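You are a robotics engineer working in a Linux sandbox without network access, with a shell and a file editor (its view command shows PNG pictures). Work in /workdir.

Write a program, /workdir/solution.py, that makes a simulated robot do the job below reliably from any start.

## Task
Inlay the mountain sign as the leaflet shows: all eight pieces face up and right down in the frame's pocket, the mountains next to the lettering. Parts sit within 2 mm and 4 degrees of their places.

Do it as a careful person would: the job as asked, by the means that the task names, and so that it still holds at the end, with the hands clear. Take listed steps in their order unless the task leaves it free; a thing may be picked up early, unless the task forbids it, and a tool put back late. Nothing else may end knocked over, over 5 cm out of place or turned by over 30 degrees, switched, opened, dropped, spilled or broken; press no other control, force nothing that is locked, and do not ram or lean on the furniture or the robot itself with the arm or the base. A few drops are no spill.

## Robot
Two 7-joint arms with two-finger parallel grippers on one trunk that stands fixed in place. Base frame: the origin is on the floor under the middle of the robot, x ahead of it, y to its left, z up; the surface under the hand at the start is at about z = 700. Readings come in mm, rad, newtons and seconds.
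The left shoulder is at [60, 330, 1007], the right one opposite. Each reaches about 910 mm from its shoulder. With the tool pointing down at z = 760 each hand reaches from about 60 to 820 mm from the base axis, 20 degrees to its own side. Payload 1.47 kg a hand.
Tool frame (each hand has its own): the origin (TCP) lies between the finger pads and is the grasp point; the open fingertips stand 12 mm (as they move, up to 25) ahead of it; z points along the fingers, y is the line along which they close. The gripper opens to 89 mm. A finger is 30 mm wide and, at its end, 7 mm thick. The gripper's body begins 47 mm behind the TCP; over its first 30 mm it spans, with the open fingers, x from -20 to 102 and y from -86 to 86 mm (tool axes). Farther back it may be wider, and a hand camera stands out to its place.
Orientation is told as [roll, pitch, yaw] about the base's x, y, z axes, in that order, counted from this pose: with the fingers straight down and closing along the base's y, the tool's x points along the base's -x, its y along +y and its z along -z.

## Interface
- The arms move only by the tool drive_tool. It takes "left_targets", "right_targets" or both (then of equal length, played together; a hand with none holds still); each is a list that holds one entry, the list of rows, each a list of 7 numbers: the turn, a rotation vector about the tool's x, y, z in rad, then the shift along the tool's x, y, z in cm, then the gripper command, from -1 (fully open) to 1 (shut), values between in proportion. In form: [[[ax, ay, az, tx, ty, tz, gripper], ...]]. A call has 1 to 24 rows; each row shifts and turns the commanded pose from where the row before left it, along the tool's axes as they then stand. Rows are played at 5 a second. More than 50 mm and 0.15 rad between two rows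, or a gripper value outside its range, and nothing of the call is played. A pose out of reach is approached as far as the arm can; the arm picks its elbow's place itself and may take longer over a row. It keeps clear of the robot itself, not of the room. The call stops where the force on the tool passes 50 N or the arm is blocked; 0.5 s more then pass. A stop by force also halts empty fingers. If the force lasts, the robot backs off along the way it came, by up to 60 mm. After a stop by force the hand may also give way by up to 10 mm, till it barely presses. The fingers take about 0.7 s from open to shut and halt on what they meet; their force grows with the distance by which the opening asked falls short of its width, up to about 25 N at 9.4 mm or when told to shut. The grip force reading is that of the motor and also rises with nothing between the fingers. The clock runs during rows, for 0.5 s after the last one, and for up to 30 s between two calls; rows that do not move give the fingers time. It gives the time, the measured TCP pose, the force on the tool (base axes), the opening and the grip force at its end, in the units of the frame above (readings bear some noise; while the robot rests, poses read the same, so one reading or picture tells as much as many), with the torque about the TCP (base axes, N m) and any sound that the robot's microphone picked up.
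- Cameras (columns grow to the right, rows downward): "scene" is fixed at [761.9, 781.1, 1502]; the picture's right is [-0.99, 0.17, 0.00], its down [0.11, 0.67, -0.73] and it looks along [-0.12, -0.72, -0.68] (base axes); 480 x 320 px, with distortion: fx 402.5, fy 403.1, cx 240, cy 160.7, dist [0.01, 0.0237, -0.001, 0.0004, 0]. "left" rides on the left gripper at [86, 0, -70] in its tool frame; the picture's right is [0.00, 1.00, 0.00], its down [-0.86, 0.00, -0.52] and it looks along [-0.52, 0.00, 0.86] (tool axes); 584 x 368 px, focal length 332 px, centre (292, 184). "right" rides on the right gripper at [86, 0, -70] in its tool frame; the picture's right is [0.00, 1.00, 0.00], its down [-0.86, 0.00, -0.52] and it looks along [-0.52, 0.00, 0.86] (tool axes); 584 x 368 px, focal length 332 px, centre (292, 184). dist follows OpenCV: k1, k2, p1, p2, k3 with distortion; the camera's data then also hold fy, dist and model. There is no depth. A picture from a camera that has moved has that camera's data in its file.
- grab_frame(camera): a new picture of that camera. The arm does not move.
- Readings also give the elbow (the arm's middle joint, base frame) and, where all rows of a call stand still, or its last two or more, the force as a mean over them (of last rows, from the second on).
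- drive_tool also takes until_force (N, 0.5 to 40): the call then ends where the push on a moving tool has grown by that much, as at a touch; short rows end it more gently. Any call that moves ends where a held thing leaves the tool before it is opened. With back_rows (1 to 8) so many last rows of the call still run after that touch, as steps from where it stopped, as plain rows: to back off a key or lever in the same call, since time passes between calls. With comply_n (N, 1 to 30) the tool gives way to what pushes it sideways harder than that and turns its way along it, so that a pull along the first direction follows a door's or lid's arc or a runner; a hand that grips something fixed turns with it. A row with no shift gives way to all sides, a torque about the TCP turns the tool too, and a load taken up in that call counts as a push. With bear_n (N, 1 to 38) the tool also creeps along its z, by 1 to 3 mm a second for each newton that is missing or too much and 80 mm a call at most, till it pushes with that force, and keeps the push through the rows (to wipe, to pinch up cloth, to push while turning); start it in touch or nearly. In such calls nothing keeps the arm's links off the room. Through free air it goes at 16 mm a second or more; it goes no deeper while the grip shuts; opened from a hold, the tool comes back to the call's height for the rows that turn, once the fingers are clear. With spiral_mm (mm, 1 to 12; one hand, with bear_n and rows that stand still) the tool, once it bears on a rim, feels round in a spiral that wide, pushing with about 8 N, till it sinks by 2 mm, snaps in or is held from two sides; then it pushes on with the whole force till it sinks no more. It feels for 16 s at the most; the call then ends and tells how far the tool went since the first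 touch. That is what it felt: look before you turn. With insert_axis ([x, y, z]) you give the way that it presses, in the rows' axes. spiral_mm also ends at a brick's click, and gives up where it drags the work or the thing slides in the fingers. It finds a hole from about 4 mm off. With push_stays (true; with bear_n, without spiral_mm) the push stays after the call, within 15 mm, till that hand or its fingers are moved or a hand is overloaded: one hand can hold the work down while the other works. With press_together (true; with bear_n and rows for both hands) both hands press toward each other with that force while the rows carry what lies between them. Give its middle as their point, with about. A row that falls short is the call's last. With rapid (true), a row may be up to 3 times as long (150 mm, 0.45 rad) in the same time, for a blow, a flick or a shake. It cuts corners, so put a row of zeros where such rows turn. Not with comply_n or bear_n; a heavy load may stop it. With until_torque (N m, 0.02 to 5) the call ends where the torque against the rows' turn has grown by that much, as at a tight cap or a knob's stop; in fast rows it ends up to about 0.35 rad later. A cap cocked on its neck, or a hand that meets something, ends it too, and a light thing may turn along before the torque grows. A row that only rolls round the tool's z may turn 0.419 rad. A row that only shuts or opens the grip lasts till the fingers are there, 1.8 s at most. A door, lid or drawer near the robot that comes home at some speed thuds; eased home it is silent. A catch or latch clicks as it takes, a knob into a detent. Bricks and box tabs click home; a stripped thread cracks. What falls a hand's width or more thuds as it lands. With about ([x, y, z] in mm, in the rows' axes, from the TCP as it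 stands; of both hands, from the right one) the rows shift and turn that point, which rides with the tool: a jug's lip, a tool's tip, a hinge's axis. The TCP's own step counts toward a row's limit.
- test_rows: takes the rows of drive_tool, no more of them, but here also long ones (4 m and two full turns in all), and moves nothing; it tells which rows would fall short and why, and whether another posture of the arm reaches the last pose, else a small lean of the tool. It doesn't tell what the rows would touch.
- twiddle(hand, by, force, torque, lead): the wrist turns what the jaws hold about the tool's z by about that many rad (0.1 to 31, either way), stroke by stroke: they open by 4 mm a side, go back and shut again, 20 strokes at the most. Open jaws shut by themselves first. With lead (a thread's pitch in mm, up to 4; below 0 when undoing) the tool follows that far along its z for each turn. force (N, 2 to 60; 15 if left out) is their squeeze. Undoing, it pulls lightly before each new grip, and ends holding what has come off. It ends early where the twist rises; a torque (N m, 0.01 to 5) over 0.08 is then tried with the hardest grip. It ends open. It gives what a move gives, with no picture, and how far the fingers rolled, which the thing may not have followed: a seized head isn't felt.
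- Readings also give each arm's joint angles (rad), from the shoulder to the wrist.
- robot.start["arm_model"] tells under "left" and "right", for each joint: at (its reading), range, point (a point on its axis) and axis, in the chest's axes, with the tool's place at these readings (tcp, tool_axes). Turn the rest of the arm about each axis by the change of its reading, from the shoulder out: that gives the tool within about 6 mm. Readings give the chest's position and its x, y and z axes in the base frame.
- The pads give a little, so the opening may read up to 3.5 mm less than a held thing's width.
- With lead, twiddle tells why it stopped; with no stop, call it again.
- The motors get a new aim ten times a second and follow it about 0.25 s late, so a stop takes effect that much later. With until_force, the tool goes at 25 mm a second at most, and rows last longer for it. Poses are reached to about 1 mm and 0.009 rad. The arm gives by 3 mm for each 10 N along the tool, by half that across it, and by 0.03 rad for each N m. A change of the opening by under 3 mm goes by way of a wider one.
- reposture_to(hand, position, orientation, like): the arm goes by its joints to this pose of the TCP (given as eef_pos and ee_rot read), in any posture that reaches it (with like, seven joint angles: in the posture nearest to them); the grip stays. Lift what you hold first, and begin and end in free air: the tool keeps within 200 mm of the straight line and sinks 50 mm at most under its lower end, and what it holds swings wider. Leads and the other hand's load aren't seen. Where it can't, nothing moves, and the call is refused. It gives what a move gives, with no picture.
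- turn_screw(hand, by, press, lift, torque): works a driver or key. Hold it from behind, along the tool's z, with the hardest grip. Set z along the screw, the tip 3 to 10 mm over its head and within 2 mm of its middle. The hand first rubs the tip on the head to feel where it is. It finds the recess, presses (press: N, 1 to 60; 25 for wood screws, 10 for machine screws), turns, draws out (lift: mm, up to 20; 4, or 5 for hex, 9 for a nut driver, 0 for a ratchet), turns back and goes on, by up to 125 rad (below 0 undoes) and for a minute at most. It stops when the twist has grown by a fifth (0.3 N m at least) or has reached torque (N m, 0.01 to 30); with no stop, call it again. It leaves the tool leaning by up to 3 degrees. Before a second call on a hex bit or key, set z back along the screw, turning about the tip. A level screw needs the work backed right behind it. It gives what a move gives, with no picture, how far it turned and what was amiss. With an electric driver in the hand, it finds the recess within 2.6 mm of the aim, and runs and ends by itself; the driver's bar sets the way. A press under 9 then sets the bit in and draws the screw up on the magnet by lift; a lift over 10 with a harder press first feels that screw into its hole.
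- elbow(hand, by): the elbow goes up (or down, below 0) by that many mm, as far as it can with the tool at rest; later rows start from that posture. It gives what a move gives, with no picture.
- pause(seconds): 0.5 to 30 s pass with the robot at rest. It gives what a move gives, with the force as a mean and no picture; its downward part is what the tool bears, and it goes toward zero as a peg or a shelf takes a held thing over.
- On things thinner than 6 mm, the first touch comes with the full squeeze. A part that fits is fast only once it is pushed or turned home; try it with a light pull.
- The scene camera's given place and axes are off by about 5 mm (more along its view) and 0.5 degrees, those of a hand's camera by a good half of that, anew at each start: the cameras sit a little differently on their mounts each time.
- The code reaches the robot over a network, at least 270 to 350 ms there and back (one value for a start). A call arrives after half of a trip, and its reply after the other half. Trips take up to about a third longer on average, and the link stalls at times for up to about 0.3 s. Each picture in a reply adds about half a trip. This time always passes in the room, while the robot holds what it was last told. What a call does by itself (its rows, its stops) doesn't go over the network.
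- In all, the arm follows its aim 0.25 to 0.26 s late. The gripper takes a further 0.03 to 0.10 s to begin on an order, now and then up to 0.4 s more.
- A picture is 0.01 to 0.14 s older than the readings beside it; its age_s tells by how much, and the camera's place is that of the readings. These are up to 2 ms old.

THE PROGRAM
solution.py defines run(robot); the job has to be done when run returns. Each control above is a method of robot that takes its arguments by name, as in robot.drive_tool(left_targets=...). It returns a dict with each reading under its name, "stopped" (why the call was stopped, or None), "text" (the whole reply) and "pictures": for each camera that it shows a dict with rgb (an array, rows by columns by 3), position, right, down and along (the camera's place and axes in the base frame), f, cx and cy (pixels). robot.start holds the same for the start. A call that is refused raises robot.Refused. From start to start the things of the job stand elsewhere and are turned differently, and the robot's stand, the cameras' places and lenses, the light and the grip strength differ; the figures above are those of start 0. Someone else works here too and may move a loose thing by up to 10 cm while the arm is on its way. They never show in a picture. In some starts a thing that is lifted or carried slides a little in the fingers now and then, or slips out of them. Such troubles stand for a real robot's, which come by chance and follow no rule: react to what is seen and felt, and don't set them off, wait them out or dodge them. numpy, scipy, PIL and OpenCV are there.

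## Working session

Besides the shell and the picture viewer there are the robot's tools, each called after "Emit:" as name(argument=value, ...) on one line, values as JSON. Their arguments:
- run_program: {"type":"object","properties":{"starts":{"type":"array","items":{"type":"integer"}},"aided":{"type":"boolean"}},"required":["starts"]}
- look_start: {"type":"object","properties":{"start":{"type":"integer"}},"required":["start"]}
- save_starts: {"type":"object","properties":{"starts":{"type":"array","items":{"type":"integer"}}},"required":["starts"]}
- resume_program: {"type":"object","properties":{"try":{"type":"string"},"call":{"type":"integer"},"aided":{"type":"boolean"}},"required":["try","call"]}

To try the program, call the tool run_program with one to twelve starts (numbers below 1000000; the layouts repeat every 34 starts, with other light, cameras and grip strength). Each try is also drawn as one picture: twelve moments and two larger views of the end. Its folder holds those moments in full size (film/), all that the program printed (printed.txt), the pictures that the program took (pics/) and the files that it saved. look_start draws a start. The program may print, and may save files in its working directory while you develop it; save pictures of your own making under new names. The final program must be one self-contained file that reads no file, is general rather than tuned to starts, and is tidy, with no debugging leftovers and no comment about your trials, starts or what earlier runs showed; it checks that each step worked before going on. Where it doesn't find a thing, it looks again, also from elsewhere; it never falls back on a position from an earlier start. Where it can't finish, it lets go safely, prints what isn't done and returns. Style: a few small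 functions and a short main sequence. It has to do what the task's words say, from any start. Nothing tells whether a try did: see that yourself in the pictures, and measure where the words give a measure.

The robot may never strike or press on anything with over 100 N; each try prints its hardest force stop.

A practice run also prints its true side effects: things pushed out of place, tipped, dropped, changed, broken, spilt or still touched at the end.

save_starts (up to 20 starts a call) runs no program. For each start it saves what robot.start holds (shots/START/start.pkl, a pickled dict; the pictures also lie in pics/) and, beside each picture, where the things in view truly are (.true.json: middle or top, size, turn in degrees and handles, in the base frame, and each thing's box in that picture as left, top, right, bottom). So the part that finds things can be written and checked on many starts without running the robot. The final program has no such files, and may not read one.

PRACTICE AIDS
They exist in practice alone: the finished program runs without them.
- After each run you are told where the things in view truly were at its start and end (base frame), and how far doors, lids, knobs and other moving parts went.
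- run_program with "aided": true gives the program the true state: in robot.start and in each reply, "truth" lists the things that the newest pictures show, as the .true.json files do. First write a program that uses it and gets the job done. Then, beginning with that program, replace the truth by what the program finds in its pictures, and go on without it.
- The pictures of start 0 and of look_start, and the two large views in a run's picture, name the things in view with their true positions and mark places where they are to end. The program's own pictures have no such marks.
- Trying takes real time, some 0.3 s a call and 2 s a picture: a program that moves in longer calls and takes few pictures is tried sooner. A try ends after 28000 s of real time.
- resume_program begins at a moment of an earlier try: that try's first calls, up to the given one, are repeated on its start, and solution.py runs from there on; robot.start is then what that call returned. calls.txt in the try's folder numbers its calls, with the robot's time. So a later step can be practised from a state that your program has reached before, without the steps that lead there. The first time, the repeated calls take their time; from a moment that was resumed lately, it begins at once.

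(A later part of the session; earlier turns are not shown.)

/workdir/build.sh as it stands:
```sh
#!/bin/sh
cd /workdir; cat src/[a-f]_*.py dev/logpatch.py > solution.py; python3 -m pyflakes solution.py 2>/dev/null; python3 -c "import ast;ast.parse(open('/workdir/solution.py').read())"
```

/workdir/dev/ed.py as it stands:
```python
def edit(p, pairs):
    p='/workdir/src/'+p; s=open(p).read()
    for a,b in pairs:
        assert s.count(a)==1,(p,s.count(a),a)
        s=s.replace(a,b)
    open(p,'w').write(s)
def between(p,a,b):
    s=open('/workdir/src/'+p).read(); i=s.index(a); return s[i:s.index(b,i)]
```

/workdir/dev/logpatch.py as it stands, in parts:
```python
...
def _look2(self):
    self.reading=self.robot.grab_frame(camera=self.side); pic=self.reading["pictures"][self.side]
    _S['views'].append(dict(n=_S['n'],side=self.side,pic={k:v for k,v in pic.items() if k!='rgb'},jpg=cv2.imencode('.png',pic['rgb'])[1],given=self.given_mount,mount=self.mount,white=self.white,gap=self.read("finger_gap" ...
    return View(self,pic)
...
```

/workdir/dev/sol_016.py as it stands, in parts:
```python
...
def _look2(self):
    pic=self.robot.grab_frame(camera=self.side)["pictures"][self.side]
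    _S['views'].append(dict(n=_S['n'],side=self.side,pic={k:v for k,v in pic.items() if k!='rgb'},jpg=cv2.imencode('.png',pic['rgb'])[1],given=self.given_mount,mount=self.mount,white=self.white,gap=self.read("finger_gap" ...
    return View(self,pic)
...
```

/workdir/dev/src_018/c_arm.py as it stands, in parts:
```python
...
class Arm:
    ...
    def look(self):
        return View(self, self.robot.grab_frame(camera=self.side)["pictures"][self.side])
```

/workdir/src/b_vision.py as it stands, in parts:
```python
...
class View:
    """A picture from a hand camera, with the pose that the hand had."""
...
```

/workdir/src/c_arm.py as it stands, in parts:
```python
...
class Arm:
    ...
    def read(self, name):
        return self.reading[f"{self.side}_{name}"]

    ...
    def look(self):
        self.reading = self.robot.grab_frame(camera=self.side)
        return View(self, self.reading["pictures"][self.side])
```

Emit:
run_program(starts=[10,21,15,16,18,19,20,23])

```text
start 10: the program crashed; ended at 1 s after 1 calls; force stops 0; side effects: none; picture: runs/020_start10/film.png
truly, at the start (base frame, mm): maple sign frame middle [662.0, 328.0, 710.0], turned -96.0 degrees; brown mountain piece middle [676.0, 178.0, 712.0], turned -88.0 degrees; blue sky piece middle [492.0, 213.0, 709.0], turned 71.0 degrees; red mountain piece middle [461.0, 495.0, 712.0], turned -92.0 degrees; blue sky piece middle [552.0, 484.0, 709.0], turned -72.0 degrees; brown mountain piece middle [508.0, 314.0, 712.0], turned -83.0 degrees; blue sky piece middle [642.0, 495.0, 709.0], turned -107.0 degrees; red mountain piece middle [763.0, 486.0, 712.0], turned -75.0 degrees; blue sky piece middle [485.0, 387.0, 709.0], turned -76.0 degrees; cast cap lifter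 middle [573.0, 631.0, 711.0], turned -76.0 degrees
truly, at the end (base frame, mm): maple sign frame middle [662.0, 328.0, 710.0], turned -96.0 degrees; brown mountain piece middle [676.0, 178.0, 712.0], turned -88.0 degrees; blue sky piece middle [492.0, 213.0, 709.0], turned 71.0 degrees; red mountain piece middle [461.0, 495.0, 712.0], turned -92.0 degrees; blue sky piece middle [552.0, 484.0, 709.0], turned -72.0 degrees; brown mountain piece middle [508.0, 314.0, 712.0], turned -83.0 degrees; blue sky piece middle [642.0, 495.0, 709.0], turned -107.0 degrees; red mountain piece middle [763.0, 486.0, 712.0], turned -75.0 degrees; blue sky piece middle [485.0, 387.0, 709.0], turned -76.0 degrees; cast cap lifter middle [573.0, 631.0, 711.0], turned -76.0 degrees
Traceback (most recent call last):
  File "solution.py", line 1843, in run
    try: _run(_Proxy(robot))
         ~~~~^^^^^^^^^^^^^^^
  File "solution.py", line 1775, in run
    persist(robot, lambda: survey(bench), lambda: free_hand(bench), 3)
    ~~~~~~~^^^^^^^^^^^^^^^^^^^^^^^^^^^^^^^^^^^^^^^^^^^^^^^^^^^^^^^^^^^
  File "solution.py", line 1744, in persist
    return step()
  File "solution.py", line 1775, in <lambda>
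    persist(robot, lambda: survey(bench), lambda: free_hand(bench), 3)
                           ~~~~~~^^^^^^^
  File "solution.py", line 1422, in survey
    find_frame(bench, [arm.look() for arm in bench.arms])
                       ~~~~~~~~^^
  File "solution.py", line 1814, in _look2
    _S['views'].append(dict(n=_S['n'],side=self.side,pic={k:v for k,v in pic.items() if k!='rgb'},jpg=cv2.imencode('.png',pic['rgb'])[1],given=self.given_mount,mount=self.mount,white=self.white,gap=self.read("finger_gap"),pos=self.read("eef_pos"),rot=self.read("ee_rot")))
                                                                                                                                                                                                      ~~~~~~~~~^^^^^^^^^^^^^^
  File "solution.py", line 711, in read
    return self.reading[f"{self.side}_{name}"]
           ~~~~~~~~~~~~^^^^^^^^^^^^^^^^^^^^^^^
KeyError: 'left_finger_gap'

start 21: the program crashed; ended at 1 s after 1 calls; force stops 0; side effects: none; picture: runs/020_start21/film.png
truly, at the start (base frame, mm): maple sign frame middle [454.0, 284.0, 710.0], turned -89.0 degrees; brown mountain piece middle [409.0, 113.0, 712.0], turned -107.0 degrees; blue sky piece middle [303.0, 108.0, 709.0], turned -79.0 degrees; red mountain piece middle [271.0, 444.0, 712.0], turned -109.0 degrees; blue sky piece middle [280.0, 521.0, 709.0], turned -83.0 degrees; brown mountain piece middle [302.0, 213.0, 712.0], turned -91.0 degrees; blue sky piece middle [362.0, 458.0, 709.0], turned -105.0 degrees; red mountain piece middle [480.0, 428.0, 712.0], turned -77.0 degrees; blue sky piece middle [291.0, 315.0, 709.0], turned -80.0 degrees; cast cap lifter middle [373.0, 581.0, 711.0], turned -76.0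 degrees; leaflet middle [559.0, 695.0, 833.0], turned -92.0 degrees; cast cap lifter middle [393.0, 690.0, 711.0], turned -88.0 degrees
truly, at the end (base frame, mm): maple sign frame middle [454.0, 284.0, 710.0], turned -89.0 degrees; brown mountain piece middle [409.0, 113.0, 712.0], turned -107.0 degrees; blue sky piece middle [303.0, 108.0, 709.0], turned -79.0 degrees; red mountain piece middle [271.0, 444.0, 712.0], turned -109.0 degrees; blue sky piece middle [280.0, 521.0, 709.0], turned -83.0 degrees; brown mountain piece middle [302.0, 213.0, 712.0], turned -91.0 degrees; blue sky piece middle [362.0, 458.0, 709.0], turned -105.0 degrees; red mountain piece middle [480.0, 428.0, 712.0], turned -77.0 degrees; blue sky piece middle [291.0, 315.0, 709.0], turned -80.0 degrees; cast cap lifter middle [373.0, 581.0, 711.0], turned -76.0 degrees; leaflet middle [559.0, 695.0, 833.0], turned -92.0 degrees; cast cap lifter middle [393.0, 690.0, 711.0], turned -88.0 degrees
Traceback (most recent call last):
  File "solution.py", line 1843, in run
    try: _run(_Proxy(robot))
         ~~~~^^^^^^^^^^^^^^^
  File "solution.py", line 1775, in run
    persist(robot, lambda: survey(bench), lambda: free_hand(bench), 3)
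    ~~~~~~~^^^^^^^^^^^^^^^^^^^^^^^^^^^^^^^^^^^^^^^^^^^^^^^^^^^^^^^^^^^
  File "solution.py", line 1744, in persist
    return step()
  File "solution.py", line 1775, in <lambda>
    persist(robot, lambda: survey(bench), lambda: free_hand(bench), 3)
                           ~~~~~~^^^^^^^
  File "solution.py", line 1422, in survey
    find_frame(bench, [arm.look() for arm in bench.arms])
                       ~~~~~~~~^^
  File "solution.py", line 1814, in _look2
    _S['views'].append(dict(n=_S['n'],side=self.side,pic={k:v for k,v in pic.items() if k!='rgb'},jpg=cv2.imencode('.png',pic['rgb'])[1],given=self.given_mount,mount=self.mount,white=self.white,gap=self.read("finger_gap"),pos=self.read("eef_pos"),rot=self.read("ee_rot")))
                                                                                                                                                                                                      ~~~~~~~~~^^^^^^^^^^^^^^
  File "solution.py", line 711, in read
    return self.reading[f"{self.side}_{name}"]
           ~~~~~~~~~~~~^^^^^^^^^^^^^^^^^^^^^^^
KeyError: 'left_finger_gap'

start 15: the program crashed; ended at 1 s after 1 calls; force stops 0; side effects: none; picture: runs/020_start15/film.png
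truly, at the start (base frame, mm): maple sign frame middle [589.0, -93.0, 710.0], turned -134.0 degrees; brown mountain piece middle [495.0, -245.0, 712.0], turned -154.0 degrees; blue sky piece middle [411.0, -138.0, 709.0], turned -140.0 degrees; red mountain piece middle [574.0, 116.0, 712.0], turned -153.0 degrees; blue sky piece middle [629.0, 164.0, 709.0], turned -125.0 degrees; brown mountain piece middle [455.0, 5.0, 712.0], turned -161.0 degrees; blue sky piece middle [690.0, 60.0, 709.0], turned -163.0 degrees; red mountain piece middle [734.0, -25.0, 712.0], turned -131.0 degrees; blue sky piece middle [521.0, 52.0, 709.0], turned -153.0 degrees; cast cap lifter middle [745.0, 147.0, 711.0], turned -121.0 degrees
truly, at the end (base frame, mm): maple sign frame middle [589.0, -93.0, 710.0], turned -134.0 degrees; brown mountain piece middle [495.0, -245.0, 712.0], turned -154.0 degrees; blue sky piece middle [411.0, -138.0, 709.0], turned -140.0 degrees; red mountain piece middle [574.0, 116.0, 712.0], turned -153.0 degrees; blue sky piece middle [629.0, 164.0, 709.0], turned -125.0 degrees; brown mountain piece middle [455.0, 5.0, 712.0], turned -161.0 degrees; blue sky piece middle [690.0, 60.0, 709.0], turned -163.0 degrees; red mountain piece middle [734.0, -25.0, 712.0], turned -131.0 degrees; blue sky piece middle [521.0, 52.0, 709.0], turned -153.0 degrees; cast cap lifter middle [745.0, 147.0, 711.0], turned -121.0 degrees
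Traceback (most recent call last):
  File "solution.py", line 1843, in run
    try: _run(_Proxy(robot))
         ~~~~^^^^^^^^^^^^^^^
  File "solution.py", line 1775, in run
    persist(robot, lambda: survey(bench), lambda: free_hand(bench), 3)
    ~~~~~~~^^^^^^^^^^^^^^^^^^^^^^^^^^^^^^^^^^^^^^^^^^^^^^^^^^^^^^^^^^^
  File "solution.py", line 1744, in persist
    return step()
  File "solution.py", line 1775, in <lambda>
    persist(robot, lambda: survey(bench), lambda: free_hand(bench), 3)
                           ~~~~~~^^^^^^^
  File "solution.py", line 1422, in survey
    find_frame(bench, [arm.look() for arm in bench.arms])
                       ~~~~~~~~^^
  File "solution.py", line 1814, in _look2
    _S['views'].append(dict(n=_S['n'],side=self.side,pic={k:v for k,v in pic.items() if k!='rgb'},jpg=cv2.imencode('.png',pic['rgb'])[1],given=self.given_mount,mount=self.mount,white=self.white,gap=self.read("finger_gap"),pos=self.read("eef_pos"),rot=self.read("ee_rot")))
                                                                                                                                                                                                      ~~~~~~~~~^^^^^^^^^^^^^^
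  File "solution.py", line 711, in read
    return self.reading[f"{self.side}_{name}"]
           ~~~~~~~~~~~~^^^^^^^^^^^^^^^^^^^^^^^
KeyError: 'left_finger_gap'

start 16: the program crashed; ended at 1 s after 1 calls; force stops 0; side effects: none; picture: runs/020_start16/film.png
truly, at the start (base frame, mm): maple sign frame middle [637.0, -174.0, 710.0], turned -134.0 degrees; brown mountain piece middle [535.0, -290.0, 712.0], turned -135.0 degrees; blue sky piece middle [445.0, -202.0, 709.0], turned 2.0 degrees; red mountain piece middle [583.0, 75.0, 712.0], turned -149.0 degrees; blue sky piece middle [688.0, 162.0, 709.0], turned -158.0 degrees; brown mountain piece middle [471.0, -70.0, 712.0], turned -134.0 degrees; blue sky piece middle [689.0, 20.0, 709.0], turned -130.0 degrees; red mountain piece middle [798.0, -108.0, 712.0], turned -132.0 degrees; blue sky piece middle [514.0, 11.0, 709.0], turned -138.0 degrees
truly, at the end (base frame, mm): maple sign frame middle [637.0, -174.0, 710.0], turned -134.0 degrees; brown mountain piece middle [535.0, -290.0, 712.0], turned -135.0 degrees; blue sky piece middle [445.0, -202.0, 709.0], turned 2.0 degrees; red mountain piece middle [583.0, 75.0, 712.0], turned -149.0 degrees; blue sky piece middle [688.0, 162.0, 709.0], turned -158.0 degrees; brown mountain piece middle [471.0, -70.0, 712.0], turned -134.0 degrees; blue sky piece middle [689.0, 20.0, 709.0], turned -130.0 degrees; red mountain piece middle [798.0, -108.0, 712.0], turned -132.0 degrees; blue sky piece middle [514.0, 11.0, 709.0], turned -138.0 degrees
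Traceback (most recent call last):
  File "solution.py", line 1843, in run
    try: _run(_Proxy(robot))
         ~~~~^^^^^^^^^^^^^^^
  File "solution.py", line 1775, in run
    persist(robot, lambda: survey(bench), lambda: free_hand(bench), 3)
    ~~~~~~~^^^^^^^^^^^^^^^^^^^^^^^^^^^^^^^^^^^^^^^^^^^^^^^^^^^^^^^^^^^
  File "solution.py", line 1744, in persist
    return step()
  File "solution.py", line 1775, in <lambda>
    persist(robot, lambda: survey(bench), lambda: free_hand(bench), 3)
                           ~~~~~~^^^^^^^
  File "solution.py", line 1422, in survey
    find_frame(bench, [arm.look() for arm in bench.arms])
                       ~~~~~~~~^^
  File "solution.py", line 1814, in _look2
    _S['views'].append(dict(n=_S['n'],side=self.side,pic={k:v for k,v in pic.items() if k!='rgb'},jpg=cv2.imencode('.png',pic['rgb'])[1],given=self.given_mount,mount=self.mount,white=self.white,gap=self.read("finger_gap"),pos=self.read("eef_pos"),rot=self.read("ee_rot")))
                                                                                                                                                                                                      ~~~~~~~~~^^^^^^^^^^^^^^
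  File "solution.py", line 711, in read
    return self.reading[f"{self.side}_{name}"]
           ~~~~~~~~~~~~^^^^^^^^^^^^^^^^^^^^^^^
KeyError: 'left_finger_gap'

start 18: the program crashed; ended at 1 s after 1 calls; force stops 0; side effects: none; picture: runs/020_start18/film.png
truly, at the start (base frame, mm): maple sign frame middle [667.0, -61.0, 710.0], turned -119.0 degrees; brown mountain piece middle [526.0, -154.0, 712.0], turned -133.0 degrees; blue sky piece middle [452.0, -35.0, 709.0], turned 120.0 degrees; red mountain piece middle [637.0, 192.0, 712.0], turned -128.0 degrees; blue sky piece middle [743.0, 278.0, 709.0], turned -125.0 degrees; brown mountain piece middle [524.0, 30.0, 712.0], turned -145.0 degrees; blue sky piece middle [743.0, 108.0, 709.0], turned -135.0 degrees; red mountain piece middle [819.0, 35.0, 712.0], turned -109.0 degrees; blue sky piece middle [594.0, 127.0, 709.0], turned -166.0 degrees; cast cap lifter middle [816.0, 218.0, 711.0], turned -121.0 degrees
truly, at the end (base frame, mm): maple sign frame middle [667.0, -61.0, 710.0], turned -119.0 degrees; brown mountain piece middle [526.0, -154.0, 712.0], turned -133.0 degrees; blue sky piece middle [452.0, -35.0, 709.0], turned 120.0 degrees; red mountain piece middle [637.0, 192.0, 712.0], turned -128.0 degrees; blue sky piece middle [743.0, 278.0, 709.0], turned -125.0 degrees; brown mountain piece middle [524.0, 30.0, 712.0], turned -145.0 degrees; blue sky piece middle [743.0, 108.0, 709.0], turned -135.0 degrees; red mountain piece middle [819.0, 35.0, 712.0], turned -109.0 degrees; blue sky piece middle [594.0, 127.0, 709.0], turned -166.0 degrees; cast cap lifter middle [816.0, 218.0, 711.0], turned -121.0 degrees
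Traceback (most recent call last):
  File "solution.py", line 1843, in run
    try: _run(_Proxy(robot))
         ~~~~^^^^^^^^^^^^^^^
  File "solution.py", line 1775, in run
    persist(robot, lambda: survey(bench), lambda: free_hand(bench), 3)
    ~~~~~~~^^^^^^^^^^^^^^^^^^^^^^^^^^^^^^^^^^^^^^^^^^^^^^^^^^^^^^^^^^^
  File "solution.py", line 1744, in persist
    return step()
  File "solution.py", line 1775, in <lambda>
    persist(robot, lambda: survey(bench), lambda: free_hand(bench), 3)
                           ~~~~~~^^^^^^^
  File "solution.py", line 1422, in survey
    find_frame(bench, [arm.look() for arm in bench.arms])
                       ~~~~~~~~^^
  File "solution.py", line 1814, in _look2
    _S['views'].append(dict(n=_S['n'],side=self.side,pic={k:v for k,v in pic.items() if k!='rgb'},jpg=cv2.imencode('.png',pic['rgb'])[1],given=self.given_mount,mount=self.mount,white=self.white,gap=self.read("finger_gap"),pos=self.read("eef_pos"),rot=self.read("ee_rot")))
                                                                                                                                                                                                      ~~~~~~~~~^^^^^^^^^^^^^^
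  File "solution.py", line 711, in read
    return self.reading[f"{self.side}_{name}"]
           ~~~~~~~~~~~~^^^^^^^^^^^^^^^^^^^^^^^
KeyError: 'left_finger_gap'

start 19: the program crashed; ended at 1 s after 1 calls; force stops 0; side effects: none; picture: runs/020_start19/film.png
truly, at the start (base frame, mm): maple sign frame middle [588.0, -105.0, 710.0], turned -132.0 degrees; brown mountain piece middle [507.0, -255.0, 712.0], turned -16.0 degrees; blue sky piece middle [357.0, -103.0, 709.0], turned -154.0 degrees; red mountain piece middle [571.0, 109.0, 712.0], turned -155.0 degrees; blue sky piece middle [662.0, 199.0, 709.0], turned 70.0 degrees; brown mountain piece middle [424.0, -42.0, 712.0], turned -150.0 degrees; blue sky piece middle [703.0, 20.0, 709.0], turned -86.0 degrees; red mountain piece middle [757.0, -60.0, 712.0], turned -132.0 degrees; blue sky piece middle [493.0, 20.0, 709.0], turned -125.0 degrees; cast cap lifter middle [745.0, 147.0, 711.0], turned -121.0 degrees
truly, at the end (base frame, mm): maple sign frame middle [588.0, -105.0, 710.0], turned -132.0 degrees; brown mountain piece middle [507.0, -255.0, 712.0], turned -16.0 degrees; blue sky piece middle [357.0, -103.0, 709.0], turned -154.0 degrees; red mountain piece middle [571.0, 109.0, 712.0], turned -155.0 degrees; blue sky piece middle [662.0, 199.0, 709.0], turned 70.0 degrees; brown mountain piece middle [424.0, -42.0, 712.0], turned -150.0 degrees; blue sky piece middle [703.0, 20.0, 709.0], turned -86.0 degrees; red mountain piece middle [757.0, -60.0, 712.0], turned -132.0 degrees; blue sky piece middle [493.0, 20.0, 709.0], turned -125.0 degrees; cast cap lifter middle [745.0, 147.0, 711.0], turned -121.0 degrees
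Traceback (most recent call last):
  File "solution.py", line 1843, in run
    try: _run(_Proxy(robot))
         ~~~~^^^^^^^^^^^^^^^
  File "solution.py", line 1775, in run
    persist(robot, lambda: survey(bench), lambda: free_hand(bench), 3)
    ~~~~~~~^^^^^^^^^^^^^^^^^^^^^^^^^^^^^^^^^^^^^^^^^^^^^^^^^^^^^^^^^^^
  File "solution.py", line 1744, in persist
    return step()
  File "solution.py", line 1775, in <lambda>
    persist(robot, lambda: survey(bench), lambda: free_hand(bench), 3)
                           ~~~~~~^^^^^^^
  File "solution.py", line 1422, in survey
    find_frame(bench, [arm.look() for arm in bench.arms])
                       ~~~~~~~~^^
  File "solution.py", line 1814, in _look2
    _S['views'].append(dict(n=_S['n'],side=self.side,pic={k:v for k,v in pic.items() if k!='rgb'},jpg=cv2.imencode('.png',pic['rgb'])[1],given=self.given_mount,mount=self.mount,white=self.white,gap=self.read("finger_gap"),pos=self.read("eef_pos"),rot=self.read("ee_rot")))
                                                                                                                                                                                                      ~~~~~~~~~^^^^^^^^^^^^^^
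  File "solution.py", line 711, in read
    return self.reading[f"{self.side}_{name}"]
           ~~~~~~~~~~~~^^^^^^^^^^^^^^^^^^^^^^^
KeyError: 'left_finger_gap'

start 20: the program crashed; ended at 1 s after 1 calls; force stops 0; side effects: none; picture: runs/020_start20/film.png
truly, at the start (base frame, mm): maple sign frame middle [620.0, -132.0, 710.0], turned -140.0 degrees; brown mountain piece middle [503.0, -272.0, 712.0], turned -132.0 degrees; blue sky piece middle [432.0, -184.0, 709.0], turned -155.0 degrees; red mountain piece middle [618.0, 82.0, 712.0], turned -126.0 degrees; blue sky piece middle [694.0, 154.0, 709.0], turned -129.0 degrees; brown mountain piece middle [461.0, -41.0, 712.0], turned 135.0 degrees; blue sky piece middle [696.0, 35.0, 709.0], turned -145.0 degrees; red mountain piece middle [795.0, -69.0, 712.0], turned -111.0 degrees; blue sky piece middle [565.0, 25.0, 709.0], turned -129.0 degrees
truly, at the end (base frame, mm): maple sign frame middle [620.0, -132.0, 710.0], turned -140.0 degrees; brown mountain piece middle [503.0, -272.0, 712.0], turned -132.0 degrees; blue sky piece middle [432.0, -184.0, 709.0], turned -155.0 degrees; red mountain piece middle [618.0, 82.0, 712.0], turned -126.0 degrees; blue sky piece middle [694.0, 154.0, 709.0], turned -129.0 degrees; brown mountain piece middle [461.0, -41.0, 712.0], turned 135.0 degrees; blue sky piece middle [696.0, 35.0, 709.0], turned -145.0 degrees; red mountain piece middle [795.0, -69.0, 712.0], turned -111.0 degrees; blue sky piece middle [565.0, 25.0, 709.0], turned -129.0 degrees
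Traceback (most recent call last):
  File "solution.py", line 1843, in run
    try: _run(_Proxy(robot))
         ~~~~^^^^^^^^^^^^^^^
  File "solution.py", line 1775, in run
    persist(robot, lambda: survey(bench), lambda: free_hand(bench), 3)
    ~~~~~~~^^^^^^^^^^^^^^^^^^^^^^^^^^^^^^^^^^^^^^^^^^^^^^^^^^^^^^^^^^^
  File "solution.py", line 1744, in persist
    return step()
  File "solution.py", line 1775, in <lambda>
    persist(robot, lambda: survey(bench), lambda: free_hand(bench), 3)
                           ~~~~~~^^^^^^^
  File "solution.py", line 1422, in survey
    find_frame(bench, [arm.look() for arm in bench.arms])
                       ~~~~~~~~^^
  File "solution.py", line 1814, in _look2
    _S['views'].append(dict(n=_S['n'],side=self.side,pic={k:v for k,v in pic.items() if k!='rgb'},jpg=cv2.imencode('.png',pic['rgb'])[1],given=self.given_mount,mount=self.mount,white=self.white,gap=self.read("finger_gap"),pos=self.read("eef_pos"),rot=self.read("ee_rot")))
                                                                                                                                                                                                      ~~~~~~~~~^^^^^^^^^^^^^^
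  File "solution.py", line 711, in read
    return self.reading[f"{self.side}_{name}"]
           ~~~~~~~~~~~~^^^^^^^^^^^^^^^^^^^^^^^
KeyError: 'left_finger_gap'

start 23: the program crashed; ended at 1 s after 1 calls; force stops 0; side effects: none; picture: runs/020_start23/film.png
truly, at the start (base frame, mm): maple sign frame middle [574.0, -90.0, 710.0], turned -130.0 degrees; brown mountain piece middle [459.0, -192.0, 712.0], turned -110.0 degrees; blue sky piece middle [353.0, -100.0, 709.0], turned -151.0 degrees; red mountain piece middle [544.0, 130.0, 712.0], turned -150.0 degrees; blue sky piece middle [627.0, 223.0, 709.0], turned -132.0 degrees; brown mountain piece middle [443.0, 0.0, 712.0], turned -114.0 degrees; blue sky piece middle [639.0, 86.0, 709.0], turned -11.0 degrees; red mountain piece middle [707.0, -13.0, 712.0], turned -131.0 degrees; blue sky piece middle [467.0, 79.0, 709.0], turned -132.0 degrees; cast cap lifter middle [710.0, 182.0, 711.0], turned -121.0 degrees
truly, at the end (base frame, mm): maple sign frame middle [574.0, -90.0, 710.0], turned -130.0 degrees; brown mountain piece middle [459.0, -192.0, 712.0], turned -110.0 degrees; blue sky piece middle [353.0, -100.0, 709.0], turned -151.0 degrees; red mountain piece middle [544.0, 130.0, 712.0], turned -150.0 degrees; blue sky piece middle [627.0, 223.0, 709.0], turned -132.0 degrees; brown mountain piece middle [443.0, 0.0, 712.0], turned -114.0 degrees; blue sky piece middle [639.0, 86.0, 709.0], turned -11.0 degrees; red mountain piece middle [707.0, -13.0, 712.0], turned -131.0 degrees; blue sky piece middle [467.0, 79.0, 709.0], turned -132.0 degrees; cast cap lifter middle [710.0, 182.0, 711.0], turned -121.0 degrees
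Traceback (most recent call last):
  File "solution.py", line 1843, in run
    try: _run(_Proxy(robot))
         ~~~~^^^^^^^^^^^^^^^
  File "solution.py", line 1775, in run
    persist(robot, lambda: survey(bench), lambda: free_hand(bench), 3)
    ~~~~~~~^^^^^^^^^^^^^^^^^^^^^^^^^^^^^^^^^^^^^^^^^^^^^^^^^^^^^^^^^^^
  File "solution.py", line 1744, in persist
    return step()
  File "solution.py", line 1775, in <lambda>
    persist(robot, lambda: survey(bench), lambda: free_hand(bench), 3)
                           ~~~~~~^^^^^^^
  File "solution.py", line 1422, in survey
    find_frame(bench, [arm.look() for arm in bench.arms])
                       ~~~~~~~~^^
  File "solution.py", line 1814, in _look2
    _S['views'].append(dict(n=_S['n'],side=self.side,pic={k:v for k,v in pic.items() if k!='rgb'},jpg=cv2.imencode('.png',pic['rgb'])[1],given=self.given_mount,mount=self.mount,white=self.white,gap=self.read("finger_gap"),pos=self.read("eef_pos"),rot=self.read("ee_rot")))
                                                                                                                                                                                                      ~~~~~~~~~^^^^^^^^^^^^^^
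  File "solution.py", line 711, in read
    return self.reading[f"{self.side}_{name}"]
           ~~~~~~~~~~~~^^^^^^^^^^^^^^^^^^^^^^^
KeyError: 'left_finger_gap'
```

```bash
cd /workdir && python3 - <<'E'
exec(open('dev/ed.py').read())
edit('c_arm.py',[("""        self.reading = self.robot.grab_frame(camera=self.side)
        return View(self, self.reading["pictures"][self.side])
""","""        return View(self, self.robot.grab_frame(camera=self.side)["pictures"][self.side])
""")])
s=open('dev/logpatch.py').read()
s=s.replace('''    self.reading=self.robot.grab_frame(camera=self.side); pic=self.reading["pictures"][self.side]
''','''    pic=self.robot.grab_frame(camera=self.side)["pictures"][self.side]
''')
open('dev/logpatch.py','w').write(s)
E
./build.sh
```

```text
(no output)
```

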